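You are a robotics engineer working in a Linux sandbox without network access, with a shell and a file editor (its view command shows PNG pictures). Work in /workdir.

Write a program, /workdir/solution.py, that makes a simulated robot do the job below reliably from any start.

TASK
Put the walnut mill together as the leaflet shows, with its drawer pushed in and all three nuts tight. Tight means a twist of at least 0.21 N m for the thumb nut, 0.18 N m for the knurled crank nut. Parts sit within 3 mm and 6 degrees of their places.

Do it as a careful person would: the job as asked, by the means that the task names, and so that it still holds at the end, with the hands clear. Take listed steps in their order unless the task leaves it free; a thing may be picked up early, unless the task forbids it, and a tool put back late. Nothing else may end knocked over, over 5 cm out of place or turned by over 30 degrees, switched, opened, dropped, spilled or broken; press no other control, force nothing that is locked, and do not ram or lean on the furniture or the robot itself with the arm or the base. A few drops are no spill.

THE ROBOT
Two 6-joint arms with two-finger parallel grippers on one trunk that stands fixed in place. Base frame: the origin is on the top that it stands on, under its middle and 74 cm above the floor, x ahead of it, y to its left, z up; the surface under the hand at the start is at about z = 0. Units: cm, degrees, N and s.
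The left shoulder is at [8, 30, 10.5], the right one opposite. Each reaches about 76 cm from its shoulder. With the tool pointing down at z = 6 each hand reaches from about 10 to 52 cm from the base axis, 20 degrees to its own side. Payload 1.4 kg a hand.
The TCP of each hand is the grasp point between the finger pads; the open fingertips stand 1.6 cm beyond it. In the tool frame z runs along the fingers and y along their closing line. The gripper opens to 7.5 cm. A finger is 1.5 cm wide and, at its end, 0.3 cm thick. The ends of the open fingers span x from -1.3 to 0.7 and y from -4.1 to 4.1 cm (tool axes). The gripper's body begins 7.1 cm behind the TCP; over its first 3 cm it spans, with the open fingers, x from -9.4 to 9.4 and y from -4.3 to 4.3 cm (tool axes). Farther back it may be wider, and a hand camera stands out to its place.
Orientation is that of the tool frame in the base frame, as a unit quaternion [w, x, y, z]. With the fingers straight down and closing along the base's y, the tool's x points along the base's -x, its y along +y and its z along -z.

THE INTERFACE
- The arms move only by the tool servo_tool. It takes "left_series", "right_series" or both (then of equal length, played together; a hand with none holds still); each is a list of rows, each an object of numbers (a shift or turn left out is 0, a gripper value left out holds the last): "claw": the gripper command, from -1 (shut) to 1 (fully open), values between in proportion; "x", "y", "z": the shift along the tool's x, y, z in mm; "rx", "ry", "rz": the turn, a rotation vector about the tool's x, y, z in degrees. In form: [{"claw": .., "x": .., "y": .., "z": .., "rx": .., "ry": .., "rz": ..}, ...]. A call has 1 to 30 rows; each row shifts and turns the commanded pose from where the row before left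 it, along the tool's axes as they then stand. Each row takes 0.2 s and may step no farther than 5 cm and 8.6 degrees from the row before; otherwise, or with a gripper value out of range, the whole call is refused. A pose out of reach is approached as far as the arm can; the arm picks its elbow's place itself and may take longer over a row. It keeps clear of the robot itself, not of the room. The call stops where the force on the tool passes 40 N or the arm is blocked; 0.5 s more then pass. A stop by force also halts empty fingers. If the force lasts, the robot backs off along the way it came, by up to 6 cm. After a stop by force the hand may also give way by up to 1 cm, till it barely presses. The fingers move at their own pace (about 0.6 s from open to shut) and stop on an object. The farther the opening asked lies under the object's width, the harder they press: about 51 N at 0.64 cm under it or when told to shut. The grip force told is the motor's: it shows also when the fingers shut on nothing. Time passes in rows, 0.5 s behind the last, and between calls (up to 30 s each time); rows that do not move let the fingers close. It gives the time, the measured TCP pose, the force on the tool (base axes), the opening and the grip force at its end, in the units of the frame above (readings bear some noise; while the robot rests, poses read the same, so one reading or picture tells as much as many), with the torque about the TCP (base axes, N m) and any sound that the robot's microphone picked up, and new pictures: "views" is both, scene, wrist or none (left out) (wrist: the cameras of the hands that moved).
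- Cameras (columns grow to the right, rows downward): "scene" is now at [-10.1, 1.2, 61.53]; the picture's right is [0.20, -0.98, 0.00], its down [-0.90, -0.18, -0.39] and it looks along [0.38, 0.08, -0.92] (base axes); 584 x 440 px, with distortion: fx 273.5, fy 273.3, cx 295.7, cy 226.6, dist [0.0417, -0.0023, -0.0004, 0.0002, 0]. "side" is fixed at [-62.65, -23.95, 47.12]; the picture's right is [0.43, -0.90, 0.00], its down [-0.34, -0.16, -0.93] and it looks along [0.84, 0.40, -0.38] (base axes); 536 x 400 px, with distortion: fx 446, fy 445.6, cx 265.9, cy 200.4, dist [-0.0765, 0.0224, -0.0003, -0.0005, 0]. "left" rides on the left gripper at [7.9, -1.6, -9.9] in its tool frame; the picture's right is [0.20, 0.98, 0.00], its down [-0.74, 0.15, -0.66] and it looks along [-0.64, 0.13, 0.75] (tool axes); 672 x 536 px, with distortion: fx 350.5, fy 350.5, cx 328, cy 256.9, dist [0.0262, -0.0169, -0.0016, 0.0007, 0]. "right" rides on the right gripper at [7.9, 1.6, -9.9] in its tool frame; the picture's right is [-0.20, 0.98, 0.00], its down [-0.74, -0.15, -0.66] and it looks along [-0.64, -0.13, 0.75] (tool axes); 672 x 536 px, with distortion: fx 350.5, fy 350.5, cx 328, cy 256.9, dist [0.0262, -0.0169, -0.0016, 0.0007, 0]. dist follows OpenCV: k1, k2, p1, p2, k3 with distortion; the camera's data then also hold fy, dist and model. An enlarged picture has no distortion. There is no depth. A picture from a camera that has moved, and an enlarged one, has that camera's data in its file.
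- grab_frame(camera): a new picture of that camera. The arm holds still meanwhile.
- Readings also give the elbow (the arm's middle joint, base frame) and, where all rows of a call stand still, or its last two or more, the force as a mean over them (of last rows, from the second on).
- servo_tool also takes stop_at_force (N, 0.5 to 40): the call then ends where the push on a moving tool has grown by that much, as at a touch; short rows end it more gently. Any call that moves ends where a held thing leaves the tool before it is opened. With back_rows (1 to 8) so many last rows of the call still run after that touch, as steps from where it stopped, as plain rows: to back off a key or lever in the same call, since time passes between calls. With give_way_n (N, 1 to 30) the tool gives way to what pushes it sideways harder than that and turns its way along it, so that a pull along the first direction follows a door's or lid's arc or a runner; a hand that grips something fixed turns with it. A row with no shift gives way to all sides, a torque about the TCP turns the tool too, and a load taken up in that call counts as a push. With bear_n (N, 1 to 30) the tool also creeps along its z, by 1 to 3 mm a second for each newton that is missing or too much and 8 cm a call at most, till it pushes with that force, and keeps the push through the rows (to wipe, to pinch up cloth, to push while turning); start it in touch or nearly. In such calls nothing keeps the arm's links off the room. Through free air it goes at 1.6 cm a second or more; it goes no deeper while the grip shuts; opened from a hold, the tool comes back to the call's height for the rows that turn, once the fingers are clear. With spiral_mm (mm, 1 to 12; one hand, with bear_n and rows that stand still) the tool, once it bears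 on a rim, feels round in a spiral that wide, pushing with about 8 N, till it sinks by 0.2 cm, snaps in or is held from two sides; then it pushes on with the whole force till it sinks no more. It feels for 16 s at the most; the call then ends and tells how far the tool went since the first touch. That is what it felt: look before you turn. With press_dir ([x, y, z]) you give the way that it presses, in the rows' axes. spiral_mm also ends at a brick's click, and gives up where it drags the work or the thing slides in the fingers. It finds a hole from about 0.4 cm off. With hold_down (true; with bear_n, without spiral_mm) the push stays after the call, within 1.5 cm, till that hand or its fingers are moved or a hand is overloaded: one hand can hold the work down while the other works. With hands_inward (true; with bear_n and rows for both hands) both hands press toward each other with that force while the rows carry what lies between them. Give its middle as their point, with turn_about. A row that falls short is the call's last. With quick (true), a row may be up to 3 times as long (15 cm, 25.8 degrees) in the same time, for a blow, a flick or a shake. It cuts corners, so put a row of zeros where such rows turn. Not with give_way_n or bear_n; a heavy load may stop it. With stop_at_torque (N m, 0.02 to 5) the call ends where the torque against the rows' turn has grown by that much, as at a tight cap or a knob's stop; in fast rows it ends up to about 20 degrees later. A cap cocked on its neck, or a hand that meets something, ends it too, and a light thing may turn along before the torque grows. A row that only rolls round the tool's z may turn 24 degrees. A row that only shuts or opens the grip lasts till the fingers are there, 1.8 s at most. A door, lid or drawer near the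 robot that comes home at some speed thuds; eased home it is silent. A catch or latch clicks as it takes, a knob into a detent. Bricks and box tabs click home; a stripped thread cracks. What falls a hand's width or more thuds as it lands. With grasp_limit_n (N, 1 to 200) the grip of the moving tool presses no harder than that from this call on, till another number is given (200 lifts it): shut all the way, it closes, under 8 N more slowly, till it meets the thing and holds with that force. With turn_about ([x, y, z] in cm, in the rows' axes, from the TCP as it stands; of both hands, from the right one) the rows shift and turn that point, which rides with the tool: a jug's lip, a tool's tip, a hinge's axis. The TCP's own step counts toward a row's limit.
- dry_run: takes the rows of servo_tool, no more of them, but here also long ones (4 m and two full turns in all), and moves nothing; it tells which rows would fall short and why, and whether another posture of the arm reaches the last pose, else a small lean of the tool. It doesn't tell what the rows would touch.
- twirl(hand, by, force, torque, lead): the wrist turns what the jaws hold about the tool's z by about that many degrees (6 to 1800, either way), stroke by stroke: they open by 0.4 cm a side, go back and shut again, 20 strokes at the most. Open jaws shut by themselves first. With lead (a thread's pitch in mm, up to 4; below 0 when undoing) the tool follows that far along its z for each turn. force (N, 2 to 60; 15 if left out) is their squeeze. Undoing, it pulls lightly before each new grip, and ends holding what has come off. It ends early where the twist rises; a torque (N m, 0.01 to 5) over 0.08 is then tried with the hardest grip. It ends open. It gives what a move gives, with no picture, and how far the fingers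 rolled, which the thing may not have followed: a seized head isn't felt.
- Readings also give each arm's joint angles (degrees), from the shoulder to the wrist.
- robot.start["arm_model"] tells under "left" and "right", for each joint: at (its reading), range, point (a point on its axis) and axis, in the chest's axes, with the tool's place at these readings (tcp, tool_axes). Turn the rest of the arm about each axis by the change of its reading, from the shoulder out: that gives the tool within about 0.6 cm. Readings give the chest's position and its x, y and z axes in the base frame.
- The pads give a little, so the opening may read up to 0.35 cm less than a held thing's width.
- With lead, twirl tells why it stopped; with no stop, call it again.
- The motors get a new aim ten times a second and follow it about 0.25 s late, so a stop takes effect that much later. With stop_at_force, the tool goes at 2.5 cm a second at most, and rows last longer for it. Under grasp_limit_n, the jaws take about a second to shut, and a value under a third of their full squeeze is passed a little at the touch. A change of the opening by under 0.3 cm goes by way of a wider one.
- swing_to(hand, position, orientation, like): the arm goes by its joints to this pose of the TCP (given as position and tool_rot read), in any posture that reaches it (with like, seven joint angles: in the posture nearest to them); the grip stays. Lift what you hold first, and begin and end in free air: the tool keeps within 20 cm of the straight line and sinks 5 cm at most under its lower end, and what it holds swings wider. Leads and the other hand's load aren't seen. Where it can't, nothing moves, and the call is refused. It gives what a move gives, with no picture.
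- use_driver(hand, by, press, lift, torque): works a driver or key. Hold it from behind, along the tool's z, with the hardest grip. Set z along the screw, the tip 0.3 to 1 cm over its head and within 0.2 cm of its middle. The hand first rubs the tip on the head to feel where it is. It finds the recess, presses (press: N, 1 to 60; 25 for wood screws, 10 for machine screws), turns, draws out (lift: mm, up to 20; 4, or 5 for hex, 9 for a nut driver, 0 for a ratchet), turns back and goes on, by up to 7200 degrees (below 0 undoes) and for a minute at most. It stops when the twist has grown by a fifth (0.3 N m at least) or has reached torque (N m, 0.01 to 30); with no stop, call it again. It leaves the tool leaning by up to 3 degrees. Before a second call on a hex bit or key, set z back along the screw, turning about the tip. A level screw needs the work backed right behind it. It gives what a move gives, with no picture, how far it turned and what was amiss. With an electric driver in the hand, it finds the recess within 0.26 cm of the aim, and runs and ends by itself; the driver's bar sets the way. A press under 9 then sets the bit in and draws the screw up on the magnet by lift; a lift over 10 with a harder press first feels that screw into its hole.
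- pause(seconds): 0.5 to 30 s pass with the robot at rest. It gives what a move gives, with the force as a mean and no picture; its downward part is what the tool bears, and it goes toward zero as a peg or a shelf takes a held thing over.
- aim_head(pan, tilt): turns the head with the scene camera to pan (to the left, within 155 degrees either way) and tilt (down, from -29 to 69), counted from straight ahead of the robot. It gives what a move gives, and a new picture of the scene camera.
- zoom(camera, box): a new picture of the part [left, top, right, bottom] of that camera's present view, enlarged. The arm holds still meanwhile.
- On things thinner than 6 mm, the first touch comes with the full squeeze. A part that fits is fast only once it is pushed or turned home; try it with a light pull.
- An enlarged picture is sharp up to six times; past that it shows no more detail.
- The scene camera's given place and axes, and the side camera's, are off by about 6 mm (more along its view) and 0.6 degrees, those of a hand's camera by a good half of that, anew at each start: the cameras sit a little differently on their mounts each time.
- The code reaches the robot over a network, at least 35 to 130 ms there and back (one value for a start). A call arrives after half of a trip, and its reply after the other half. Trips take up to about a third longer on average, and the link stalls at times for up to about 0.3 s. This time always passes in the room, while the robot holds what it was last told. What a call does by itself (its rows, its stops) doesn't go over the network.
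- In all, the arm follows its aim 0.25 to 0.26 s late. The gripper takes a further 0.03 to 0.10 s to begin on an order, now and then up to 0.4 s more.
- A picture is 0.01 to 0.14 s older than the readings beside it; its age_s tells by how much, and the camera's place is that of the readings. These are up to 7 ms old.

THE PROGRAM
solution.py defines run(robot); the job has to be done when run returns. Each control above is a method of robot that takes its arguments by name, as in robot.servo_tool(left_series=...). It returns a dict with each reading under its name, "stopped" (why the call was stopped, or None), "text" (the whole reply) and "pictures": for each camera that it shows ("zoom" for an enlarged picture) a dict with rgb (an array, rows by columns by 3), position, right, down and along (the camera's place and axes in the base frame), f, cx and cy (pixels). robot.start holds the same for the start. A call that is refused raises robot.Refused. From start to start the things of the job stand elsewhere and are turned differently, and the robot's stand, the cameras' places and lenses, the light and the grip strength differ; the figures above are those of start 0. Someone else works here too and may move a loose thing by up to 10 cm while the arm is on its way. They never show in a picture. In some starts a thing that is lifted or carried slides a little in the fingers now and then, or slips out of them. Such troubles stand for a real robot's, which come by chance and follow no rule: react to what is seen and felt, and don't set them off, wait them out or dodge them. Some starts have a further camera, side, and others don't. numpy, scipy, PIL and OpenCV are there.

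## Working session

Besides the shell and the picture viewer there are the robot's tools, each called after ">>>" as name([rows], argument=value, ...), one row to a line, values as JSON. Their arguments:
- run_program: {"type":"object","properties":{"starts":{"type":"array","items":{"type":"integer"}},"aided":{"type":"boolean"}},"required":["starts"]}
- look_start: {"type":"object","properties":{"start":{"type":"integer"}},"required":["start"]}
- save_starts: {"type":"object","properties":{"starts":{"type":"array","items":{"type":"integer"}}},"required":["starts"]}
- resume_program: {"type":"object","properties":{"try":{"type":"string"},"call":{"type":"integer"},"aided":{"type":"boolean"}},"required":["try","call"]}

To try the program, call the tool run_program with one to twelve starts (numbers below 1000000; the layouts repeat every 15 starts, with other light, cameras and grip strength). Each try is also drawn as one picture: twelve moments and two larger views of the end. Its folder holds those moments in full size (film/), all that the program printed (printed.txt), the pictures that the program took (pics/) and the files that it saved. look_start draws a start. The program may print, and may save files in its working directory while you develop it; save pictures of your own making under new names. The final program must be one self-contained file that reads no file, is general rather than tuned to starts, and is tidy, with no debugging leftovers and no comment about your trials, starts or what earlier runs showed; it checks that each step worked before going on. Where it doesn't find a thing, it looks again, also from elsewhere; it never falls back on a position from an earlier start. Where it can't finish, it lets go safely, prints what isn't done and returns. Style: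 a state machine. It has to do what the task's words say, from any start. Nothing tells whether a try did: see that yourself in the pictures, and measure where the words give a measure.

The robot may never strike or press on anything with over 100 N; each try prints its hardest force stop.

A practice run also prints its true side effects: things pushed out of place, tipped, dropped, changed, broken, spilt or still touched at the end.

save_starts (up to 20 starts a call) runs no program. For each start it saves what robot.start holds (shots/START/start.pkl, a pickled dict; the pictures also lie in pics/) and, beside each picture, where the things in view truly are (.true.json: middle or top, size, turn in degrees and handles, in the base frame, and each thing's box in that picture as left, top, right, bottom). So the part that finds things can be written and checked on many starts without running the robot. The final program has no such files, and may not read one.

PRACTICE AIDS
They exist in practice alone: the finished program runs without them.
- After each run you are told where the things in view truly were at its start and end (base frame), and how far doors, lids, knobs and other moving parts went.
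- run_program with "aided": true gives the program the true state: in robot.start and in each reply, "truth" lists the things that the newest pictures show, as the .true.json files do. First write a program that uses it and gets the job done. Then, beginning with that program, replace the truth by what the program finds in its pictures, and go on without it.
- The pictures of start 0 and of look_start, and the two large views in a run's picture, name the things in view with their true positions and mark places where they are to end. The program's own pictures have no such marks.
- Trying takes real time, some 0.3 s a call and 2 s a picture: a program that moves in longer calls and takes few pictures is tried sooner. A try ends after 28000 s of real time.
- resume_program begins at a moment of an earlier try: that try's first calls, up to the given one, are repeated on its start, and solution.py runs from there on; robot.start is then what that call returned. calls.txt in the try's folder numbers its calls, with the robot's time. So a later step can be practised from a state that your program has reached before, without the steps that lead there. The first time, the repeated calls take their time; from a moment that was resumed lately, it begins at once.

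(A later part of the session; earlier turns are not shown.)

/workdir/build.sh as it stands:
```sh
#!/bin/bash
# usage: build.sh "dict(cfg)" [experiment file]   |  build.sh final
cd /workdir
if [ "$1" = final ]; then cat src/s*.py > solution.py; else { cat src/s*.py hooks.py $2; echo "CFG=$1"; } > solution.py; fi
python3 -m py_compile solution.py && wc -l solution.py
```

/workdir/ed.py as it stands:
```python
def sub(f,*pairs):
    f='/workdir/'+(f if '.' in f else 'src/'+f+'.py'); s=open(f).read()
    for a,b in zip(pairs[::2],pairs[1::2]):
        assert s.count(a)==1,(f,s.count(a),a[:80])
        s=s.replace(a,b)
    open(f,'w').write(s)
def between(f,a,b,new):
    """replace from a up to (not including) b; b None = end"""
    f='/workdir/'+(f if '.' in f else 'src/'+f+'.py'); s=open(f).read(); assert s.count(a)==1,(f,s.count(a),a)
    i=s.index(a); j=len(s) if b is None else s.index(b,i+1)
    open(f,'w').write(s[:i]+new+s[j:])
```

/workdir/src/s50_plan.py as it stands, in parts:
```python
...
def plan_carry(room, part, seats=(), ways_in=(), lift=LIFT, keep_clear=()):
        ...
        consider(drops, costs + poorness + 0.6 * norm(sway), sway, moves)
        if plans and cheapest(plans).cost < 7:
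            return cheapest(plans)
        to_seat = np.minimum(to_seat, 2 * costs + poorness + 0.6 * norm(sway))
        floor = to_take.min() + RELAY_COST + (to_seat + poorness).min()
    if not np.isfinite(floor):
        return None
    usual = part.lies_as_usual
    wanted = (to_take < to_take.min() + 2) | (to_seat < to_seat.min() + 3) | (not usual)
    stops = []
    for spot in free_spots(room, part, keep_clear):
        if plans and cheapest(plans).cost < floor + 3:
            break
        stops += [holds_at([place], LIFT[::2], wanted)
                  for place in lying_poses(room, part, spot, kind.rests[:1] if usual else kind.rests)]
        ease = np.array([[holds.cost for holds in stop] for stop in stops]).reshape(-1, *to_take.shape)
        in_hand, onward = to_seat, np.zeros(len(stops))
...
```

```bash
cd /workdir && cat src/s80_job.py; cat dev.py
```

```text
# ----------------------------------------------------------------------------
# The job, as a state machine. Each state returns the next one.
# ----------------------------------------------------------------------------

SETBACKS_PER_STEP, MOVES_PER_STEP, MISSES_PER_FIT, LOOKS_PER_SEARCH = 8, 24, 9, 10
TWIST_MARGIN, MOST_NUDGE = 1.7, 4.6


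class Job(Worker):
    """done counts the finished steps; fitted is the present step's part, once it is on the mill."""

    def __init__(self, robot):
        super().__init__(robot)
        self.done = self.setbacks = self.moves = self.looks = 0
        self.plan = self.fitted = self.looked_from = self.unseen = None
        self.goal, self.nudged = Frame(self.table), 0.0

    @property
    def step(self):
        return STEPS[self.done]

    @property
    def seat(self):
        return self.part(self.step.holder).world @ self.step.seat

    @property
    def way(self):
        return self.mill.world[:3, :3] @ self.step.way

    @property
    def loose_parts(self):
        return [part for part in self.parts if part.found and part.parent is self.table and part.kind.pinches]

    def enter(self, state):
        try:
            return state()
        except Exception as trouble:
            print(f"{state.__name__}: {trouble}")
            self.setbacks += 1
            for arm in self.arms.values():
                self.room.shun(arm)
            if state == self.give_up:
                return self.report
            return self.recover if self.setbacks <= SETBACKS_PER_STEP + 3 else self.give_up

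    def work(self, state):
        while state:
            state = self.enter(state)

    # Finding things.

    def prepare(self):
        for arm in self.arms.values():
            self.calibrate(arm)
            raised = vec(arm.posture[0], -25, 80, 70, 0, 0)
            arm.move(*forward(arm.side, np.linspace(arm.posture, raised, 20)[1:]), step=4.5)
        self.chart()
        self.seek(self.scene.panorama())
        self.calibrate_head()
        self.chart()
        return self.survey

    def survey(self):
        """Looks over the table from the head, and finds anew each part that is not where it was."""
        for arm in self.arms.values():
            self.park(arm)
        crank = self.part("crank")
        if crank.parent is self.mill:
            self.recognise(crank, self.resting_poses(CRANK_STEP, [0.0]))
        self.turn_head(0)
        picture = self.scene.panorama()
        for part in self.parts:
            if part.found and part.parent is self.table and self.in_view(picture, part):
                part.found = (len(part.missed_at) < 2 or part.middle[2] > 8) and self.pin([picture], part)
        self.unseen = ground_near(list(ROOT.values()), 60) & ~self.seek(picture)
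        self.looks = 0
        if isinstance(self.plan, Carry) and self.plan.final and not self.plan.part.found:
            heights = [self.step.short] + [gate.start for gate in self.step.gates]
            self.plan.part.found = self.recognise(self.plan.part, self.resting_poses(self.step, heights))
        return self.search

    def resting_poses(self, step, heights):
        """Where a step's part may have come to rest on its way to the seat."""
        seat, way = self.part(step.holder).world @ step.seat, self.mill.world[:3, :3] @ step.way
        return [moved(seat @ rot_z(angle) @ step.droop, height * way)
                for angle in range(0, 360, 15 if step.name == "crank" else 360) for height in heights]

    def search(self):
        """Looks for what is still missing: with the head turned, then with a hand's camera behind things."""
        blind = self.unseen & self.top
        blind[blind] = np.min([body.distance(GROUND[blind] + UP) for body in self.occluders], 0) > 1.5
        if not self.missing or not blind.any() or self.looks == LOOKS_PER_SEARCH:
            for arm in self.arms.values():
                self.park(arm)
            self.chart()
            demand(self.mill.found, "the mill is not to be seen")
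            return self.choose
        self.looks += 1
        if self.looks <= 2:
            self.turn_head(HEAD_SWEEP * (-1) ** self.looks)
            self.unseen &= ~self.seek(self.scene.panorama())
            return self.search
        likely = ndimage.gaussian_filter(1.0 * blind, 4) * blind * np.exp(-np.linalg.norm(GROUND - self.mill.place, axis=2) / 25)
        spot = GROUND.reshape(-1, 3)[likely.argmax()]
        self.unseen &= ~ground_near([spot], 4)
        for arm in sorted(self.arms.values(), key=lambda arm: norm(ROOT[arm.side] - spot)):
            self.park(self.partner(arm))
            if self.go_and_look(arm, spot + UP, 4.0, rise=(35, 80), screens=self.furniture):
                picture = arm.camera.whole()
                self.match([picture], [])
                self.unseen &= ~(self.seek(picture) & ground_near([spot], 30))
                break
        return self.search

    # Deciding what to do.

    def choose(self):
        if self.done == len(STEPS) or self.moves == MOVES_PER_STEP:
            return self.withdraw
        for part in filter(self.sits_right, self.parts):
            self.fitted = part if part.parent is self.mill else part.put(self.mill).loosen(0.15, 1.5)
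        if self.fitted and not self.step.screwed and (self.fitted.place - self.seat[:3, 3]) @ self.way < self.step.within:
            return self.advance
        self.moves += 1
        demand(self.candidates, f"no {self.step.name} is to be seen")
        self.plan = self.room.with_least_slack(self.plan_making_room)
        if self.plan:
            return self.nudge
        self.plan = self.room.with_least_slack(lambda: self.plan_step() or self.plan_clearing())
        demand(self.plan, f"the hands find no way to fit the {self.step.name}")
        return {Carry: self.fetch, Push: self.push, Strokes: self.screw}[type(self.plan)]

    def sits_right(self, part):
        """Whether a part is straight on the present step's seat, or as near as the hand was to bring it."""
        step = self.step
        return part.found and part.kind.name == step.name and step.holds(inverse(self.seat) @ part.world, 1.5 * step.short + 0.3)

    @property
    def candidates(self):
        return [self.fitted] if self.fitted else [part for part in self.loose_parts if part.kind.name == self.step.name]

    @property
    def lane(self):
        """Points on the present step's part, all along its way to the seat."""
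        poses = np.array(self.step.moves(self.mill.world, SWAYS[0])) @ self.seat
        return apply(poses, KINDS[self.step.name].shape.skin).reshape(-1, 3)

    def plan_making_room(self):
        """A nudge of the mill, if something that cannot be taken away is in the drawer's way."""
        if self.fitted or self.step.way[2] or self.room.distance(self.lane, [self.mill, *self.loose_parts]).min() > LANE_ROOM:
            return None
        return plan_nudge(self.room, self.mill, self.lane, self.loose_parts, MOST_NUDGE - self.nudged)

    def plan_step(self):
        """The best plan for what the present step needs next."""
        room, step, fitted, seat = self.room, self.step, self.fitted, self.seat[:3, 3]
        if not fitted:
            return cheapest(map(self.plan_fitting, self.candidates))
        if not step.screwed:
            stroke = self.way * ((seat - fitted.place) @ self.way)
            pushes = (Push(room, fitted, apply(fitted.world, DRAWER_KNOB), share * stroke) for share in (1.0, 0.67, 0.33))
            return next((push for push in pushes if np.isfinite(push.cost)), None)
        if step.name == "thumb nut":
            return cheapest(Strokes(room, arm, fitted, seat) for arm in self.arms.values())
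        return plan_counterhold(room, self.part("crank"), fitted, seat)

    def plan_fitting(self, part):
        seats = list(self.seats_for(part))
        if not seats or any(other is not part and other.distance(self.lane).min() < 1.0 for other in self.loose_parts):
            return None
        ways_in = [(sway, self.step.moves(self.mill.world, sway)) for sway in SWAYS]
        return plan_carry(self.room, part, seats, ways_in if self.step.way[2] else ways_in[:1], self.lift_of(part))

    def lift_of(self, part):
        """The moves that bring a part clear of where it lies."""
        on_mill = part.middle[2] > 8
        return [shift(z=z) for z in np.linspace(0, max(self.step.hover, 5), 4)] if on_mill else LIFT

    def seats_for(self, part):
        """The part's seat; of the crank's four, those in which a hand can best hold it later."""
        if self.step.name != "crank":
            yield self.seat
            return
        plans = {}
        for angle in (0, 90, 180, 270):
            with part.imagined(self.seat @ rot_z(angle) @ self.step.droop):
                plans[angle] = plan_counterhold(self.room, part, self.part("crank nut"), apply(self.seat, UP * 0.8))
        best = cheapest(plans.values())
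        yield from (self.seat @ rot_z(angle) for angle, plan in plans.items() if plan and plan.cost < best.cost + 2.5)

    def plan_clearing(self):
        """A carry that takes away the nearest loose part that is in the way."""
        points = np.array([self.candidates[0].middle, self.seat[:3, 3] + self.way * self.step.hover])
        others = sorted(set(self.loose_parts) - set(self.candidates), key=lambda other: other.distance(points).min())
        plan = None
        for other in others:
            other.found = False
            plan = self.plan_step()
            if plan:
                break
        for hidden in others:
            hidden.found = True
        if not plan:
            return None
        hands = apply(plan.tools, [PAD, (8, 0, -10)]).reshape(-1, 3)
        return plan_carry(self.room, other, keep_clear=np.vstack([points, hands, self.lane]))

    # Carrying a part.

    def fetch(self):
        carry = self.plan
        arm, part = carry.arm, carry.part
        lift = self.lift_of(part)
        self.goal.put(self.part(self.step.holder) if carry.final else self.table, carry.goal)
        self.park(self.partner(arm))
        part.missed_at.append(part.middle)
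        self.reach(arm, part, carry.grip, carry.opening)
        self.grasp(arm, part, carry.width)
        part.missed_at.clear()
        arm.move(lift[-1] @ arm.hand.world)
        demand(arm.gripping and self.see(arm, part, wide=False), f"the {part.kind.name} is not in the hand")
        self.aim_at([self.goal.world])
        return self.insert if carry.final else self.set_down

    def aim_at(self, goals):
        demand(self.plan.renew(self.room, goals), f"the {self.plan.part.kind.name} sits badly in the hand")
        self.goal.put(self.goal.parent, self.plan.goal)

    def set_down(self):
        carry = self.plan
        arm, part = carry.arm, carry.part
        self.travel(arm, carry.tool_for(LIFT[-1] @ self.goal.world))
        for height in (1.5, 0.2):
            self.see(arm, part, wide=height > 1)
            demand(arm.gripping, f"the {part.kind.name} is not in the hand")
            arm.move(carry.tool_for(moved(self.goal.world, UP * height)))
        arm.press(carry.tool_for(moved(self.goal.world, UP * -0.3)))
        self.let_go(arm, carry.release)
        self.doubt(part.put(self.table, self.goal.world), 0.3, 3)
        demand(self.see(arm, part, wide=False), f"the {part.kind.name} did not stay where it was put")
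        return self.choose if carry.planned else self.recover

    def insert(self):
        carry, step = self.plan, self.step
        arm, part = carry.arm, carry.part
        self.travel(arm, carry.tool_for(step.moves(self.mill.world, carry.sway)[-1] @ self.goal.world))
        self.watch(self.partner(arm), (part.middle + apply(self.goal.world, part.shape.middle)) / 2, step.mouth,
                   unlike=part.middle - arm.camera.place)
        self.look_at_fit(wide=True)
        self.aim_at([self.goal.world])
        self.lower()
        self.let_go(arm, carry.release, self.mill)
        part.local = part.local @ step.droop
        self.doubt(part, 0.15, 1.5 + 0.4 * tilt_of(step.droop))
        if not (self.inspect(arm, part, part.middle, part.shape.radius) and self.sits_right(part)):
            part.put(self.table)
            raise Setback(f"the {step.name} does not sit right")
        self.fitted = part
        return self.choose

    @property
    def way_left(self):
        return (self.plan.part.place - self.goal.place) @ self.way

    def before_seat(self, distance, guide):
        """The pose on the way to the seat, on the axis of the guiding part."""
        place = self.step.offset(self.mill.world, distance, self.plan.sway) @ self.goal.world
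        if guide is not self.mill:
            axis = guide.world[:3, 2]
            place[:3, 3] = guide.place + axis * (place[2, 3] - guide.place[2]) / axis[2]
        return place

    def look_at_fit(self, wide):
        step = self.step
        guides = [self.part(gate.guide) for gate in step.gates]
        demand(self.see(self.plan.arm, self.mill, self.part(step.holder), self.plan.part, also=guides,
                        radius=step.mouth, wide=wide), f"the {step.name} or the mill is not where it was")
        self.looked_from = self.way_left

    def lower(self):
        """Brings the held part along its way, through each gate and on to the end."""
        step, misses, blocked = self.step, 0, False
        while self.way_left > step.short + 0.2:
            left = self.way_left
            ahead = [gate for gate in step.gates if gate.start < left + 0.18]
            if blocked:
                misses += 1
                demand(misses < MISSES_PER_FIT, f"the {step.name} does not go on")
                gate = min(step.gates, key=lambda gate: abs(gate.start - left))
                blocked = not self.pass_gate(gate._replace(start=left), misses)
            elif ahead:
                blocked = not self.pass_gate(ahead[0], 0)
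            if not blocked and len(ahead) < 2:
                end = self.plan.tool_for(self.before_seat(step.short, self.part(step.gates[-1].guide)))
                self.plan.arm.press(end, moved(end, -0.4 * UP - 0.3 * self.way))
                blocked = True

    def pass_gate(self, gate, misses):
        """Lines the held part up with a gate, taps it in, and rubs where it stands on the rim. Tells whether it is in."""
        arm, part, way = self.plan.arm, self.plan.part, self.way
        aside = np.cross(way, RANDOM.normal(size=3)) * 0.04 * min(misses, 3)
        spin = rot_z(self.step.wiggle * (0, 0, 1, -1)[misses % 4])

        def mouth():
            return self.before_seat(gate.start, self.part(gate.guide))

        def tool_at(height):
            return self.plan.tool_for(moved(mouth() @ spin, aside + height * way))

        for _ in range(4):
            far = self.way_left - gate.start > 1.4
            arm.move(tool_at(0.9 if far else gate.lead), step=0.8)
            demand(norm(arm.lag) < 2.2, f"something is in the {part.kind.name}'s way")
            if gate.play < 0.3 and (misses % 2 or self.looked_from - gate.start > (3.0 if far else 0.6 + 5 * gate.play)):
                self.look_at_fit(wide=far)
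            off = inverse(mouth()) @ part.world
            if not far and norm(np.cross(off[:3, 3], self.step.way)) < 0.2 + gate.play and tilt_of(off) < 2:
                break
        self.settle(arm, tool_at(gate.lead), part.local[:3, 3], within=max(0.6 * gate.play, 0.06))
        inside = gate.start - min([0.3] + [0.55 * (gate.start - g.start) for g in self.step.gates if g.start < gate.start - 0.2])
        arm.press(tool_at(-0.55), step=0.15)
        if self.way_left > inside:
            self.rub(arm, tool_at(self.way_left - gate.start), way, self.step.wiggle)
            arm.press(tool_at(-0.8))
        return self.way_left < inside

    # Pushing and screwing.

    def nudge(self):
        """Pushes the mill a little aside."""
        arm, mill, tools = self.plan.arm, self.mill, self.plan.tools
        grip, stroke = inverse(mill.world) @ tools[0], (tools[-1] - tools[0])[:3, 3]
        self.park(self.partner(arm))
        self.reach(arm, mill, grip, 0.0)
        self.nudged += norm(stroke)
        self.shove(arm, mill.world @ grip, stroke)
        self.draw_back(arm, stroke)
        self.doubt(mill.put(self.table, moved(mill.world, stroke)), 0.4, 2 * norm(stroke))
        return self.survey

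    def draw_back(self, arm, stroke):
        arm.press(moved(arm.hand.world, -0.8 * unit(stroke)))
        self.let_go(arm, 0.0)
        arm.open(FULL_OPENING / 2)

    def push(self):
        """Pushes the drawer home."""
        arm, drawer, tools = self.plan.arm, self.fitted, self.plan.tools
        planned = inverse(drawer.world)
        self.park(self.partner(arm))
        self.reach(arm, drawer, planned @ tools[0], 0.0)
        tools = drawer.world @ planned @ tools
        arm.press(*tools, moved(tools[-1], -(PUSH_GAP + 1.0) * self.way), step=0.35)
        stroke = (tools[-1] - tools[0])[:3, 3]
        self.draw_back(arm, stroke)
        drawer.put(self.mill, moved(drawer.world, stroke)).loosen((0.1, 0.15 * norm(stroke), 0.05), (0.3, 0.3, 1.0))
        return self.check_drawer

    def check_drawer(self):
        drawer = self.part("drawer").loosen((0.03, 0.15, 0.01), 0.1)
        demand(self.inspect(self.plan.arm, drawer, apply(drawer.world, DRAWER_KNOB), 4.0), "the drawer does not show")
        return self.choose

    def screw(self):
        strokes, nut, step = self.plan, self.fitted, self.step
        arm, partner = strokes.arm, self.partner(strokes.arm)
        if strokes.counterhold is None:
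            self.park(partner)
        else:
            self.park(arm)
            self.hold_crank(partner, strokes.counterhold)
        self.reach(arm, nut, inverse(nut.world) @ strokes.tool(nut.place, strokes.entry), strokes.opening)
        arm.move(*strokes.arc(nut.place, strokes.entry, strokes.first))
        demand(self.see(arm, self.mill, nut, radius=4, wide=False), f"the {step.name} is not where it was")
        seat = vec(*nut.place[:2], self.seat[2, 3])
        turned = THREAD * np.clip(1.05 - (nut.place - seat)[2] / step.short, 0, 1)
        if abs(turned - nut.turned) > THREAD / 4:
            nut.turned = turned
        self.run_down(strokes, nut, seat, step.short)
        tight = not step.twist or self.tighten(strokes, nut, seat, TWIST_MARGIN * step.twist)
        arm.relax(strokes.opening)
        arm.move(*strokes.arc(seat + 0.3 * UP, strokes.azimuth, strokes.entry))
        self.let_go(arm, strokes.opening)
        if strokes.counterhold is not None:
            self.let_go(partner, KNOB_OPENING)
        nut.put(self.mill, self.seat).loosen((0.05, 0.05, 0.3), 1.0)
        demand(self.inspect(arm, nut, nut.middle, 2.0), f"the {step.name} does not show")
        demand(tight and step.holds(inverse(self.seat) @ nut.world, 0.25), f"the {step.name} is not home")
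        return self.advance

    def hold_crank(self, arm, grip):
        """Takes the crank by its knob and lifts it level."""
        crank = self.part("crank")
        self.reach(arm, crank, grip, KNOB_OPENING)
        self.grasp(arm, crank, KNOB_WIDTH)
        for _ in range(3):
            tool = levelled(crank, self.seat[:3, 3]) @ inverse(crank.local)
            arm.move(tool, step=0.4)
            self.settle(arm, tool)
            seen = self.see(arm, self.mill, crank, wide=False)
            if not seen or tilt_of(crank.world) < 1.5:
                break
        arm.held = None
        crank.put(self.mill).loosen(0.05, 1.0)
        demand(seen, "the crank does not show")

    def advance(self):
        self.done += 1
        self.setbacks, self.moves, self.fitted = 0, 0, None
        return self.check_drawer if self.done == len(STEPS) - 1 else self.choose

    # Getting out of trouble, and ending.

    def recover(self):
        """Frees both hands, then has a new look at everything."""
        for arm in sorted(self.arms.values(), key=lambda arm: arm.held is not None):
            if arm.held and isinstance(self.plan, Carry):
                return self.unload
            if self.room.clearance(arm, arm.posture[None], arm.width).min() < 2.5:
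                self.let_go(arm, min(arm.width + 1.5, FULL_OPENING))
        return self.survey if self.setbacks <= SETBACKS_PER_STEP else self.withdraw

    def unload(self):
        """Takes the held part away from the mill and finds it a spot on the table."""
        carry, step = self.plan, self.step
        arm, part = carry.arm, carry.part
        arm.relax()
        if not arm.gripping:
            part.found = False
            self.let_go(arm, min(arm.width + 2, FULL_OPENING))
            return self.recover
        self.see(arm, part)
        if carry.final and norm(part.place - self.goal.place) < step.hover:
            out = moved(arm.hand.world, self.way * (step.hover - self.way_left))
            arm.move(out, moved(out, 2 * UP), step=0.4)
        carry.sway, carry.planned, carry.moves = None, False, LIFT
        self.park(self.partner(arm))
        for rests in (part.kind.rests[:1], part.kind.rests):
            for spot in free_spots(self.room, part):
                places = lying_poses(self.room, part, spot, rests)
                if places and carry.renew(self.room, places):
                    self.goal.put(self.table, carry.goal)
                    return self.set_down
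        raise Setback(f"there is no spot for the {part.kind.name}")

    def give_up(self):
        """Lowers what a hand still holds until something bears it, and lets go."""
        for arm in self.arms.values():
            while arm.held and arm.held.corners[:, 2].min() > 0 and arm.move(moved(arm.hand.world, -UP), within=0):
                pass
            self.let_go(arm, min(arm.width + 1.5, FULL_OPENING))
        return self.report

    def withdraw(self):
        for arm in self.arms.values():
            self.park(arm)
        return self.report

    def report(self):
        if self.done < len(STEPS):
            print("Not done:", ", ".join(step.task for step in STEPS[self.done:]))
        else:
            print("The mill is put together.")


def run(robot):
    job = Job(robot)
    job.work(job.prepare)
import glob,pickle,json,sys
for f in sorted(glob.glob('/workdir/src/s*.py')): exec(compile(open(f).read(),f,'exec'))
from mont import mont
from scipy.spatial import cKDTree
np.set_printoptions(precision=2,suppress=True,linewidth=170)
def load(f):
    p={k:(np.array(v) if isinstance(v,list) else v) for k,v in json.load(open(f+'.json')).items()}; p['rgb']=cv2.imread(f+'.png')[:,:,::-1].copy(); return p
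def campose(p):
    u,_,v=np.linalg.svd(np.array([p['right'],p['down'],p['along']]).T); return pose(u@v,p['position'])
def mkpic(p,parent=None,frame=None):
    rgb=p['rgb']
    if 'dist' in p:
        K=np.array([[p['f'],0,p['cx']],[0,p['fy'],p['cy']],[0,0,1]]);K2=K.copy();K2[1,1]=p['f']
        rgb=cv2.undistort(rgb,K,np.array(p['dist']),None,K2)
    if frame is None:
        frame=Frame(parent).put(parent,campose(p))
    P=Picture(rgb,p['f'],(p['cx'],p['cy']),frame)
    if 'dist' in p: P.masked[:6]=P.masked[-6:]=1; P.masked[:,:6]=P.masked[:,-6:]=1
    return P
def draw(P,sights,k=1.5,txt=''):
    im=cv2.resize((255*(P.rgb[:,:,::-1]/255)**.6).astype(np.uint8),None,fx=k,fy=k,interpolation=cv2.INTER_CUBIC)
    for s in sights:
        if s.picture is not P: continue
        px=(P.project(apply(s.body.world,s.points))[0]+.5)*k-.5
        for (u,v),m in zip(np.clip(px,-9,9000),s.matched): cv2.circle(im,(int(u*8),int(v*8)),8,(0,255,0) if m else (0,0,255),-1,cv2.LINE_AA,3)
    cv2.putText(im,txt,(4,18),0,.6,(0,255,255),1,cv2.LINE_AA)
    return im
def calibrate(make,par,fits,bodies,iters=4,sig=.2,width=1.5,fixed=()):
    names=[n for n in par if n not in fixed]; p0=dict(par)
    for it in range(iters):
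        keys={(b.key,) if hasattr(b,'key') else () for b in bodies}; kof=lambda b:(b.key,) if hasattr(b,'key') else ()
        SH={k:make(*k,**par) for k in keys}; ALT={k:[make(*k,**{**par,n:par[n]+.01}) for n in names] for k in keys}
        for b in bodies: b.shape=SH[kof(b)]
        H=np.eye(len(names))/sig**2; g=-np.array([par[n]-p0[n] for n in names])/sig**2
        for F in fits:
            F.look(); F.refine((2*width,width))
            A=[];y=[];W=[]
            for s in F.sights:
                px,sl,sc=s.linearise(F.loose); s.probe(px,int(4*width)+3); miss=s.match(px,np.hypot(width,.012*sc)); lk=s.likely
                rows=np.einsum("nc,nck->nk",s.normal,sl); J=np.zeros((len(px),len(names)))
                if s.body in bodies:
                    eye=apply(inverse(s.body.world),s.picture.camera.place); sh=SH[kof(s.body)]; alt=ALT[kof(s.body)]
                    def at(shape):
                        P,T,_=shape.edges(eye)
                        d,i=cKDTree(np.c_[P,.3*T]).query(np.c_[s.points,.3*s.tangents],k=4)
                        D=P[i]-s.points[:,None]; Tm=T[i]+s.tangents[:,None]; Tm/=np.linalg.norm(Tm,axis=2,keepdims=True)+1e-9
                        D-=(D*Tm).sum(2,keepdims=True)*Tm
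                        D=D[np.arange(len(D)),np.linalg.norm(D,axis=2).argmin(1)]
                        ok=np.linalg.norm(D,axis=1)<.03
                        return ((s.picture.project(apply(s.body.world,s.points+D))[0]-px)*s.normal).sum(1),ok
                    b0,ok0=at(sh)
                    for k,a in enumerate(alt):
                        b1,ok=at(a); J[:,k]=(b1-b0)/.01*ok*ok0
                A.append(np.c_[J,rows]);y.append(miss);W.append(lk/(lk+.2)/(2*np.hypot(.6,.02*sc))**2)
            if not A: continue
            A=np.vstack(A);y=np.concatenate(y);W=np.concatenate(W);n=len(names)
            N=A.T@(A*W[:,None]);b=A.T@(W*y); N[n:,n:]+=np.eye(len(N)-n); b[n:]-=F.state
            K=N[:n,n:]@np.linalg.inv(N[n:,n:]); H+=N[:n,:n]-K@N[n:,:n]; g+=b[:n]-K@b[n:]
        d=np.linalg.solve(H,g)
        for n,v in zip(names,d): par[n]+=v
    sd=np.sqrt(np.diag(np.linalg.inv(H)))
    print(', '.join(f'{n}={par[n]:.3f}({s*1000:.0f})' for n,s in zip(names,sd)))
    return par
exec(open('/workdir/plot.py').read())

class FakeRobot:
    def __init__(s,start): s.start=start
def draw_balls(im,P,c,r,k=1,col=(0,255,255)):
    px,d=P.project(c)
    for p,dd,rr in zip(px,d,r):
        if dd>rr+1 and abs(p).max()<5000: cv2.circle(im,(int(p[0]*k),int(p[1]*k)),int(k*rr*P.focal/dd),col,1,cv2.LINE_AA)
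exec(open('/workdir/truth.py').read())
def truth_of(n):
    n%=15; T=[]
    def add(L):
        for t in L:
            if not any(t['name']==u['name'] and norm(np.subtract(t['centre'],u['centre']))<1 for u in T): T.append(t)
    for f in glob.glob(f'/workdir/runs/00[39]_start{n}/log.pkl'):
        for _,_,r,_ in pickle.load(open(f,'rb')): add(r.get('truth') or [])
    for g in glob.glob(f'/workdir/shots/{n}/pics/*.true.json'):
        j=json.load(open(g)); add(j if isinstance(j,list) else j.get('things',j))
    return T
exec(compile(open('/workdir/hooks.py').read(),'/workdir/hooks.py','exec'))
TT=json.load(open('/workdir/keep/truths.json'))
def world_of(n):
    s=Job(FakeRobot(pickle.load(open(f'/workdir/shots/{n}/start.pkl','rb'))))
    for t in TT[n]:
        if t['name'] in TN:
            p=next(p for p in s.parts if p.kind.name==TN[t['name']] and not p.found); p.put(s.table,truth_pose(t)); p.found=True
    s.room.set_clutter(truth_heights(TT[n])); s.room.rest={'left':vec(20,-35,100,55,0,0),'right':vec(-20,-35,100,55,0,0)}
    return s
def why(s,p,place,moves,top=6):
    tools,widths,poor=p.kind.grasps; at=((place@p.kind.turns)[:,None]@tools).reshape(-1,4,4); w=np.tile(widths,len(p.kind.turns))
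    for a in s.arms.values():
        st=[(m@at,w,0) for m in moves]+[(moved(moves[0]@at,b*way_out(moves[0]@at)),np.minimum(w+1.4,7.5),.2*b) for b in (0,1.5,3.5,6)]
        Q=[solve(a.side,t) for t,_,_ in st]; J=np.array([joint_room(a.side,q) for q in Q]); ok=np.flatnonzero(J.min(0)>-5)
        if not len(ok): print(a.side,'out of reach',J.min(0).max()); continue
        C=np.array([s.room.clearance(a,q[ok],o[ok],[p])-wn for q,(t,o,wn) in zip(Q,st)]); S=np.array([strain(a.side,q[ok]) for q in Q]).max(0)
        sc=np.minimum(C.min((0,2)),(J.min(0)[ok]-5)/10)
        for k in np.argsort(-sc)[:top]:
            t=at[ok[k]]; print(a.side,'pad',apply(inverse(place)@t,PAD).round(1),'lean %.0f az %.0f'%(angle_between(t[:3,2],-UP),bearing(t[:3,1])-90),'q',Q[0][ok[k]].round(),'jr %.0f@%d'%(J[:,ok[k]].min(),J[:,ok[k]].argmin()),'strain %.1f'%S[k],'clear',C[:,k,:3].min(0),C[:,k,:3].argmin(0))
def upto(s,n):
    for s.done,step in enumerate(STEPS[:n]):
        p=[p for p in s.loose_parts if p.kind.name==step.name][-1]; p.put(s.mill,s.part(step.holder).world@step.seat)
    s.done=n
def pano(n):
    S=pickle.load(open(f'/workdir/runs/009_start{n}/shots.pkl','rb'))
    r,W=[(r,p) for t,c,r,p in S if t=='whole'][0]; tiles=[p for t,c,r,p in S if t=='tile']
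    s=Job(FakeRobot(pickle.load(open(f'/workdir/shots/{n}/start.pkl','rb')))); s.head.local=camera_pose(W)
    for a in s.arms.values(): a.note(r)
    P=s.scene.develop(W); k=3; big=cv2.resize(P.rgb,None,fx=k,fy=k,interpolation=cv2.INTER_CUBIC); ref=big.copy(); f=P.focal*k; c=(P.centre+.5)*k-.5
    for p in tiles:
        z=f/p['f']; M=np.array([[z,0,c[0]-z*p['cx']],[0,z,c[1]-z*p['cy']]])
        w=cv2.warpAffine(p['rgb'],M,big.shape[1::-1],flags=cv2.INTER_CUBIC,borderMode=cv2.BORDER_REPLICATE); m=cv2.warpAffine(np.ones(p['rgb'].shape[:2],np.uint8),M,big.shape[1::-1],flags=0)>0
        big[m]=np.clip(w[m]*np.median(ref[m]/(w[m]+.1),axis=0),0,255)
    return s,Picture(big,f,c,s.scene)
PANOS=(0,1,2,3,4,5,6,7,8,10,13,14)
def put_truth(s,n):
    for t in TT[n%15]:
        if t['name'] in TN:
            p=next(p for p in s.parts if p.kind.name==TN[t['name']] and not p.found); p.put(s.table,truth_pose(t)).loosen_flat(.15,1); p.found=True
```

```bash
cd /workdir && cat > /tmp/e.py <<'EOF'
from ed import *
sub('s50_plan',"| (to_seat < to_seat.min() + 3) | (not usual)","| (to_seat < to_seat.min() + 3) | (room.slack > 0 or not usual)")
EOF
PYTHONPATH=. python3 /tmp/e.py && time python3 keep/feas.py 10
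```

```text
10 158s drawer:<11.1>(hopper)L0><11.1>L10><11.1>L4@5/r2 burr ri:L7@40 spindle:L5@60 hopper:L3@40 bridge:R21>L14@30~ bushing:L3@40 thumb n:L2@35/l6@24x120 thumb n:L1@35/l7@30x90 crank:L10>L3@40 crank n:L2@40/l7@36x98
real	2m38.823s
user	2m38.463s
sys	0m0.188s
```

```bash
cd /workdir && cp -r src bak/src_i && ./build.sh "dict(until='s.setbacks>=6 or time.time()-t0>5000')"
```

```text
2903 solution.py
```

>>> run_program(starts=[34,35,40,43], aided=true)

```text
start 34: the program ran to its end; ended at 1860 s after 1305 calls; force stops 0; side effects: none; picture: runs/030_start34/film.png
truly, at the start (base frame, cm): walnut mill base middle [19.3, 18.8, 9.4], turned -87.0 degrees; nut drawer middle [42.3, 37.9, 2.3], turned 162.0 degrees; burr ring middle [44.7, 7.1, 1.0], turned 77.0 degrees; burr spindle middle [9.9, -13.2, 1.8], turned 126.0 degrees; mill hopper middle [66.1, 33.0, 2.7], turned -13.0 degrees; bridge bar middle [20.0, -25.0, 0.5], turned 63.0 degrees; brass bushing middle [26.8, 2.6, 1.1], turned -60.0 degrees; mill crank middle [32.2, -4.9, 2.2], turned 132.0 degrees; thumb nut middle [33.3, 8.7, 0.7], turned -168.0 degrees; thumb nut middle [37.2, -1.1, 0.7], turned 65.0 degrees; knurled crank nut middle [14.1, -10.7, 0.7], turned -116.0 degrees; bag of walnuts middle [17.0, -42.4, 9.5], turned -147.0 degrees; spindle block middle [26.5, -9.5, 1.5], turned -135.0 degrees; leaflet middle [55.8, -9.2, 13.3], turned -132.0 degrees; cinnamon tin middle [82.7, 23.3, 6.4], turned -124.0 degrees
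truly, at the end (base frame, cm): walnut mill base middle [17.9, 14.7, 9.4], turned -63.0 degrees; nut drawer middle [18.2, 14.8, 3.9], turned -63.0 degrees; burr ring middle [20.2, 15.9, 10.8], turned 116.0 degrees; burr spindle middle [20.1, 15.8, 14.1], turned 108.0 degrees; mill hopper middle [20.2, 15.8, 13.3], turned -19.0 degrees; bridge bar middle [20.2, 15.8, 16.5], turned 116.0 degrees; brass bushing middle [20.1, 15.7, 17.1], turned -22.0 degrees; mill crank middle [16.3, 14.1, 21.4], turned -157.0 degrees; thumb nut middle [17.8, 20.6, 17.7], turned 63.0 degrees; thumb nut middle [22.5, 11.1, 17.7], turned 43.0 degrees; knurled crank nut middle [20.1, 15.7, 20.7], turned -157.0 degrees; bag of walnuts middle [17.0, -42.4, 9.5], turned -147.0 degrees
insert: row 16 steps farther than a row can; nothing moved
The mill is put together.

start 35: the program ran to its end; ended at 1627 s after 1094 calls; force stops 0; side effects: none; picture: runs/030_start35/film.png
truly, at the start (base frame, cm): walnut mill base middle [28.8, 19.3, 9.4], turned 171.0 degrees; nut drawer middle [52.6, 27.6, 2.3], turned -141.0 degrees; burr ring middle [64.4, 22.4, 1.0], turned -54.0 degrees; burr spindle middle [15.7, -4.9, 1.2], turned -156.0 degrees; mill hopper middle [61.3, 40.6, 2.7], turned 67.0 degrees; bridge bar middle [9.1, -18.1, 0.5], turned -71.0 degrees; brass bushing middle [30.1, 41.4, 1.1], turned -103.0 degrees; mill crank middle [44.6, 2.7, 2.2], turned 13.0 degrees; thumb nut middle [25.5, -16.9, 0.7], turned -95.0 degrees; thumb nut middle [34.2, 0.0, 0.7], turned -52.0 degrees; knurled crank nut middle [49.9, 17.5, 0.7], turned 127.0 degrees; bag of walnuts middle [20.5, -38.9, 9.5], turned -147.0 degrees; spindle block middle [30.1, -6.0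, 1.5], turned -135.0 degrees; leaflet middle [56.8, -9.3, 13.3], turned -132.0 degrees
truly, at the end (base frame, cm): walnut mill base middle [28.8, 19.3, 9.4], turned 171.0 degrees; nut drawer middle [28.8, 19.0, 3.9], turned 171.0 degrees; burr ring middle [28.4, 16.8, 10.8], turned -9.0 degrees; burr spindle middle [28.5, 16.8, 14.1], turned 134.0 degrees; mill hopper middle [28.4, 16.8, 13.3], turned 3.0 degrees; bridge bar middle [28.5, 16.9, 16.5], turned 171.0 degrees; brass bushing middle [28.5, 16.8, 17.1], turned -114.0 degrees; mill crank middle [31.7, 14.0, 21.3], turned -41.0 degrees; thumb nut middle [23.1, 17.6, 17.7], turned -102.0 degrees; thumb nut middle [33.6, 16.0, 17.7], turned -163.0 degrees; knurled crank nut middle [28.6, 16.7, 20.7], turned 94.0 degrees; bag of walnuts middle [20.5, -38.9, 9.5], turned -147.0 degrees; leaflet middle [56.8, -9.3, 13.3], turned -132.0 degrees; spindle block middle [30.1, -6.0, 1.5], turned -135.0 degrees
fetch: the bushing is not in the hand
insert: the crank does not sit right
The mill is put together.

start 40: the program ran to its end; ended at 1571 s after 985 calls; force stops 0; side effects: none; picture: runs/030_start40/film.png
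truly, at the start (base frame, cm): walnut mill base middle [34.4, 25.3, 9.4], turned 61.0 degrees; nut drawer middle [57.4, 43.8, 2.3], turned -177.0 degrees; burr ring middle [40.2, 41.9, 1.0], turned 55.0 degrees; burr spindle middle [35.5, 3.5, 1.2], turned -121.0 degrees; mill hopper middle [48.7, 11.9, 2.7], turned 115.0 degrees; bridge bar middle [4.4, -14.1, 0.5], turned 37.0 degrees; brass bushing middle [49.8, 29.9, 1.1], turned -111.0 degrees; mill crank middle [16.7, -3.4, 2.2], turned 23.0 degrees; thumb nut middle [18.4, -13.6, 0.7], turned 20.0 degrees; thumb nut middle [40.5, 4.2, 0.7], turned -9.0 degrees; knurled crank nut middle [33.4, -22.4, 0.7], turned 52.0 degrees; bag of walnuts middle [20.5, -38.9, 9.5], turned -147.0 degrees; spindle block middle [30.1, -6.0, 1.5], turned -135.0 degrees; leaflet middle [59.9, -5.3, 13.3], turned -132.0 degrees; tea tin middle [2.5, -59.8, 5.8], turned -124.0 degrees
truly, at the end (base frame, cm): walnut mill base middle [34.3, 25.3, 9.4], turned 61.0 degrees; nut drawer middle [34.2, 25.5, 3.9], turned 61.0 degrees; burr ring middle [32.1, 26.5, 10.8], turned 61.0 degrees; burr spindle middle [32.1, 26.4, 14.1], turned 27.0 degrees; mill hopper middle [32.2, 26.5, 13.3], turned 120.0 degrees; bridge bar middle [32.0, 26.5, 16.5], turned 61.0 degrees; brass bushing middle [32.1, 26.4, 17.1], turned -44.0 degrees; mill crank middle [34.2, 22.8, 21.4], turned -58.0 degrees; thumb nut middle [34.7, 31.1, 17.7], turned 30.0 degrees; thumb nut middle [29.6, 21.9, 17.7], turned -71.0 degrees; knurled crank nut middle [32.1, 26.3, 20.7], turned 31.0 degrees; bag of walnuts middle [20.5, -38.9, 9.5], turned -147.0 degrees; spindle block middle [30.1, -6.0, 1.5], turned -135.0 degrees; leaflet middle [59.9, -5.3, 13.3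], turned -132.0 degrees
The mill is put together.

start 43: the program ran to its end; ended at 1698 s after 1091 calls; force stops 0; side effects: none; picture: runs/030_start43/film.png
truly, at the start (base frame, cm): walnut mill base middle [40.2, -2.6, 9.4], turned 2.0 degrees; nut drawer middle [22.6, -3.9, 2.3], turned 106.0 degrees; burr ring middle [20.0, 9.3, 1.0], turned -95.0 degrees; burr spindle middle [26.9, 12.9, 1.2], turned -13.0 degrees; mill hopper middle [4.5, 11.6, 2.7], turned 100.0 degrees; bridge bar middle [65.1, -8.3, 0.5], turned 51.0 degrees; brass bushing middle [31.2, -17.4, 1.1], turned 4.0 degrees; mill crank middle [54.4, -4.7, 2.2], turned 105.0 degrees; thumb nut middle [62.3, 7.3, 0.7], turned -66.0 degrees; thumb nut middle [49.0, 18.0, 0.7], turned -39.0 degrees; knurled crank nut middle [38.0, 10.9, 0.7], turned 42.0 degrees; leaflet middle [34.3, 35.4, 13.3], turned 0.0 degrees; spindle block middle [53.0, 10.5, 1.5], turned 0.0 degrees; cinnamon tin middle [-10.0, 27.0, 6.4], turned 11.0 degrees
truly, at the end (base frame, cm): walnut mill base middle [40.2, -2.6, 9.4], turned 2.0 degrees; nut drawer middle [40.1, -2.3, 3.9], turned 2.0 degrees; burr spindle middle [40.1, 0.0, 14.1], turned 33.0 degrees; mill hopper middle [40.1, 0.0, 13.3], turned 38.0 degrees; bridge bar middle [40.2, -0.1, 16.5], turned 2.0 degrees; brass bushing middle [40.1, 0.0, 17.1], turned 17.0 degrees; mill crank middle [37.6, 3.4, 21.3], turned 126.0 degrees; thumb nut middle [34.8, -0.2, 17.7], turned -116.0 degrees; thumb nut middle [45.4, 0.1, 17.7], turned -65.0 degrees; knurled crank nut middle [40.0, 0.1, 20.7], turned 36.0 degrees; leaflet middle [34.4, 35.4, 13.3], turned 0.0 degrees; spindle block middle [53.0, 10.5, 1.5], turned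 0.0 degrees
The mill is put together.
```

```bash
cd /workdir; grep -c CRASH runs/030*/trace.txt; grep -A14 CRASH runs/030_start34/trace.txt | cut -c1-200 | head -40; cat tw.py; for s in 34 35 40 43; do tail -n 2 runs/030_start$s/trace.txt | cut -c1-150; done
```

```text
runs/030_start34/trace.txt:1
runs/030_start35/trace.txt:0
runs/030_start40/trace.txt:0
runs/030_start43/trace.txt:0
509 CRASH Traceback (most recent call last):
  File "solution.py", line 2319, in enter
    return state()
  File "solution.py", line 2530, in insert
    self.watch(self.partner(arm), (part.middle + apply(self.goal.world, part.shape.middle)) / 2, step.mouth,
    ~~~~~~~~~~^^^^^^^^^^^^^^^^^^^^^^^^^^^^^^^^^^^^^^^^^^^^^^^^^^^^^^^^^^^^^^^^^^^^^^^^^^^^^^^^^^^^^^^^^^^^^^
               unlike=part.middle - arm.camera.place)
               ^^^^^^^^^^^^^^^^^^^^^^^^^^^^^^^^^^^^^^
  File "solution.py", line 2155, in watch
    if self.go_and_look(helper, point, radius, **how) and self.see(helper, self.mill, radius=14, wide=False):
       ~~~~~~~~~~~~~~~~^^^^^^^^^^^^^^^^^^^^^^^^^^^^^^
  File "solution.py", line 2150, in go_and_look
    self.travel(arm, goal, FULL_OPENING)
    ~~~~~~~~~~~^^^^^^^^^^^^^^^^^^^^^^^^^
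  File "solution.py", line 2180, in travel
import sys,re,glob
for d in sorted(glob.glob('/workdir/runs/%03d_*'%int(sys.argv[1]))):
    if len(sys.argv)>2 and not d.endswith('start'+sys.argv[2]): continue
    o=d[14:]
    for l in open(d+'/trace.txt'):
        m=re.search(r'Tz (\S+)',l)
        if 'STATE screw' in l: o+='\n %s %s:'%(l.split()[0],l.split()[3]); k=0
        elif 'press<tighten' in l: o+=' T%d'%round(100*float(m[1]))
        elif 'turn_nut<screw' in l: o+=' %d'%round(100*float(m[1]))
        elif 'shut<regrip' in l and 'T' in o[-4:]: o+=' |'
        elif 'torque grew' in l: o+=' !'
    print(o)
1305 STATE report drawer t=3006 cpu=221 
1305 PRINT The mill is put together.
1094 STATE report drawer t=2594 cpu=236 
1094 PRINT The mill is put together.
985 STATE report drawer t=2531 cpu=349 
985 PRINT The mill is put together.
1091 STATE report drawer t=2688 cpu=237 
1091 PRINT The mill is put together.
```

View /workdir/runs/030_start34/film.png

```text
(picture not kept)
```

```bash
cd /workdir && sed -n '/^class Hand/,$p' src/s40_arm.py
```

```text
(no output)
```

```bash
cd /workdir && sed -n '/^class Arm/,$p' src/s40_arm.py; sed -i 's/turn_nut<screw/run_down<screw/' tw.py; python3 tw.py 30; grep -A24 CRASH runs/030_start34/trace.txt | cut -c1-200 | tail -n 11
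```

```text
class Arm:
    """One arm. Its poses are true ones, but for told, the motors' last order, and aim, the reading that it should give."""

    def __init__(self, robot, side, base):
        self.robot, self.side = robot, side
        self.aim = self.told = read_tool(robot.start, side)
        self.hand = Hand(side, base, self.aim)
        self.camera = Camera(robot, side, self.hand, inverse(self.aim) @ camera_pose(robot.start["pictures"][side]))
        self.camera.loosen((0.2, 0.2, 0.4), 0.25)
        self.fingers = {sign: Body(shape, self.hand) for sign, shape in FINGERS.items()}
        self.bulk = Body(None, base)
        self.held = None
        self.note(robot.start)

    def note(self, reply):
        self.reply = reply
        self.hand.read(read_tool(reply, self.side))
        self.width = reply[self.side + "_gripper_width"]
        for sign, finger in self.fingers.items():
            finger.local = shift(y=sign * self.width / 2)
        self.bulk.shape = Balls(ball_centres(self.side, self.posture), ARM_BALLS[self.side][:, 3])

    @property
    def posture(self):
        return solve(self.side, self.hand.world)

    @property
    def pad(self):
        return apply(self.hand.world, PAD)

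    @property
    def gripping(self):
        """Whether fingers that were told to shut have something between them."""
        return self.width > 0.1

    @property
    def lag(self):
        """How far the pads stay off their aim; contact shows in it, as the joints are soft."""
        return apply(self.hand.reading, PAD) - apply(self.aim, PAD)

    @property
    def twist(self):
        """The torque against a clockwise turn about the vertical through the pads, with the joints' friction in it."""
        lever = (self.hand.place - self.pad) / 100
        return (self.reply[self.side + "_torque"] + np.cross(lever, self.reply[self.side + "_ft_force"]))[2]

    def order_for(self, aim):
        return within_reach(self.side, pose(aim @ inverse(self.aim) @ self.told, (aim + self.told - self.aim)[:3, 3]))

    def pushing(self, tool, point, force):
        """The pose to aim for so that the soft joints, held at a tool pose, put a force on a point."""
        q = solve(self.side, tool)
        wrench = np.r_[np.degrees(force), np.cross(point - tool[:3, 3], force)]
        return forward(self.side, q + wrench @ jacobian(self.side, q) / JOINT_STIFFNESS)

    def send(self, aims, openings=(), **options):
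        """Plays one row for each aim, with the opening of the same number. Tells whether it went through."""
        for first in range(0, len(aims), 30):
            some = aims[first:first + 30]
            orders = [self.told, *map(self.order_for, some)]
            rows = [row_between(a, b) for a, b in zip(orders, orders[1:])]
            for row, opening in zip(rows, openings[first:]):
                if opening is not None:
                    row["claw"] = float(np.clip(2 * opening / FULL_OPENING - 1, -1, 1))
            self.note(self.robot.servo_tool(**{self.side + "_series": rows}, **options))
            if self.reply["stopped"] or "short" in self.reply["text"]:
                self.take_up_order()
                return False
            self.aim, self.told = some[-1], orders[-1]
        return True

    def take_up_order(self):
        """After a call that ended early, makes the measured pose the ordered one, as any stop does."""
        for sign in (1, -1):
            if not self.reply["stopped"]:
                row = row_between(self.hand.reading, moved(self.hand.reading, 0.3 * sign * UP))
                self.note(self.robot.servo_tool(**{self.side + "_series": [row] * 2}, stop_at_force=0.5))
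        self.aim = self.told = self.hand.reading

    def aims_along(self, poses, step=4.0):
        aims = [self.aim]
        for goal in map(self.hand.reading_for, poses):
            start = aims[-1]
            distance, angle = gap(start, goal)
            count = max(1, math.ceil(max(distance / step, angle / 8.0)))
            aims += [blend(start, goal, (k + 1) / count) for k in range(count)]
        return aims[1:]

    def press(self, *poses, step=0.25, **options):
        """Moves through poses where the hand or its load may touch something."""
        return self.send(self.aims_along(poses, step), **options)

    def move(self, *poses, step=1.5, within=1.1, **options):
        """Moves through poses in free air and eases out. Tells whether it arrived."""
        aims = self.aims_along(poses, step)
        before = aims[-2] if len(aims) > 1 else self.aim
        if gap(before, aims[-1])[0] > 0.4:
            aims[-1:-1] = [blend(before, aims[-1], share) for share in (0.6, 0.9)]
        arrived, most = self.send(aims, **options), within + 0.8 * bool(self.held)
        if arrived and norm(self.lag) > 0.5 * most:
            self.send([self.aim] * 3)
        if not arrived or norm(self.lag) > most:
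            return False
        self.aim = self.hand.reading
        return True

    def relax(self, opening=None):
        """Stops pushing, then sets the fingers."""
        self.send([blend(self.aim, self.hand.reading, share) for share in (1 / 3, 2 / 3, 1, 1)], [None] * 3 + [opening])

    def open(self, opening):
        self.send([self.aim], [opening])

    def shut(self, force=200):
        self.send([self.aim] * 2, [0.0], grasp_limit_n=force)
030_start34
 581 thumb: 8 3 10 13 12 9 10 12 10 11 11 9 10 11 9 1 12 15 14
 693 thumb: 13 10 10 15 15 1 12 13 6 12 13 13 12 12 9 10 7 13 7 11 1 11 3 12 2 12 13 11 10 14 11 8 12 9 14 14 12 13 4 12 11 11 13 7 11 10 14 10 11 13 0 15 20 12 11 13 10 12 11 7 3 15 12 4 13 6 12 12 8 11 4 6 T20 T11 T7 T16 T9 T8 | T7 T9 T9 T8 T6 T13 | T15 T19 T23 T23 T28 T26 | T20 T57 T40 T45 T57
 966 thumb: T32 T21 T30 T17 T39 T12 T22 T26 T23 T22 T18 T31 T56 T39 T51 T46 T60 T49 T47 T94 T68
 1089 crank: 9 9 11 13 7 9 11 10 8 10 11 11 13 14 14 11 11 8 11 -4 12 15 13 8 10 11 9 14 11 6 8 8 12 9 9 10 7 13 8 16 T20 T17 T11 T16 T10 T19 T11 T9 T14 T14 | T29 T25 T19 T32 T21 T24 T27 T16 T17 T17 | T14 T13 T18 T9 T10 T12 T11 T10 T7 T4 | T12 T10 T12 T9 T16 T24 T18 T23 T12 T26 | T49 T71 T61
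030_start35
 528 thumb: 6 12 11 14 13 8 14 9 10 11 10 11 13 -2 15 14 5 6 14 1
 649 thumb: 12 10 7 8 12 13 13 10 14 8 16 11 10 13 11 8 8 14 T13 T4 T8 T16 T9 T8 T15 T16 T11 T5 T12 T20 T22 T18 T32 T26 T29 T37 T47 T37 T57 T84
 746 thumb: T12 T23 T15 T22 T21 T14 T33 T33 T25 T25 T20 T30 T20 T19 T25 T49 T34 T26 T30 T36 T59 | T53 T44 T59 T68
 928 crank: 13 12 0 12 13 0 5 10 6 -4 16 14 12 12 6 10 9 8 15 12 T6 T5 T9 T4 T-8 T6 T13 T17 T8 T7 T9 T8 T14 T9 T11 T16 T9 T13 T11 T10 T13 | T9 T10 T13 T24 T40 T13 T21 T16 T18 T17 T19 T18 T18 T34 T75 T59 T45
030_start40
 487 thumb: 4 4 13 11 8 13 6 8 13 14 9 14 9 10 10 10 8 14
 595 thumb: 14 12 11 14 13 10 10 10 12 11 10 10 13 11 18 18 11 12 14 13 11 15 14 14 T15 T9 T10 T15 T6 T6 T7 T5 T7 T9 T7 T10 T20 T11 T28 T35 T19 T28 | T27 T27 T45 T41 T38 T43 T90 T65 T92
 717 thumb: T20 T27 T31 T12 T18 T24 T39 T42 T28 T45 T32 T44 T32 T40 T45 T48 T58 T55 T56 T66 T67 T63
 841 crank: 6 12 7 12 12 10 8 6 8 5 9 10 10 13 13 8 0 9 7 14 10 12 T-2 T15 T10 T9 T11 T11 T16 T13 T15 T8 T10 T12 T8 T7 T5 T-5 T8 T5 T6 | T-3 T11 T11 T26 T15 T16 T14 T14 T49 T62 T55
030_start43
 465 thumb: 7 9 11 6 13 6 12 11 9 14 13 6 9 8 10 14 11 10 13 13 8 8 6 9 3 11 11 10 10 8 10 7 15 10 9 6 8 10 -2 9 11 17 17 10 13 8 11
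 668 thumb: 9 9 12 13 14 14 12 9 8 10 15 13 17 11 9 13 5 11 16 T4 T12 T12 T4 T13 T1 T12 T5 T5 T4 T11 T5 T16 T14 T19 T33 T19 T24 T27 T62 T34 T57 | T39 T65
 776 thumb: T29 T29 T33 T32 T30 T18 T13 T20 T39 | T21 T18 T22 T32 T37 T32 T33 T33 T33 | T74 T60 T68
 916 crank: 14 11 14 11 9 11 12 11 7 7 11 10 10 16 8 11 13 10 9 13 12 5 10 11 6 9 10 9 T11 T20 T2 T19 T20 T23 T17 T19 T20 T16 T15 T20 T19 T8 T13 | T5 T3 T12 T12 T12 T20 T15 T20 T52 T16 T13 T17 T13 T18 T26 | T15 T23 T12 T71 T78 T43 T44 T57
  File "solution.py", line 2180, in travel
    demand(arm.move(*poses, step=4.5, within=2.2, openings=[None] * (len(poses) // 2) + [opening]),
           ~~~~~~~~^^^^^^^^^^^^^^^^^^^^^^^^^^^^^^^^^^^^^^^^^^^^^^^^^^^^^^^^^^^^^^^^^^^^^^^^^^^^^^^
  File "solution.py", line 1140, in move
    arrived, most = self.send(aims, **options), within + 0.8 * bool(self.held)
                    ~~~~~~~~~^^^^^^^^^^^^^^^^^
  File "solution.py", line 2802, in g
    def g(s,*a,**k): r=f(s,*a,**k); after(s,r,*a,**k); return r
                       ~^^^^^^^^^^
  File "solution.py", line 1106, in send
    self.note(self.robot.servo_tool(**{self.side + "_series": rows}, **options))
```

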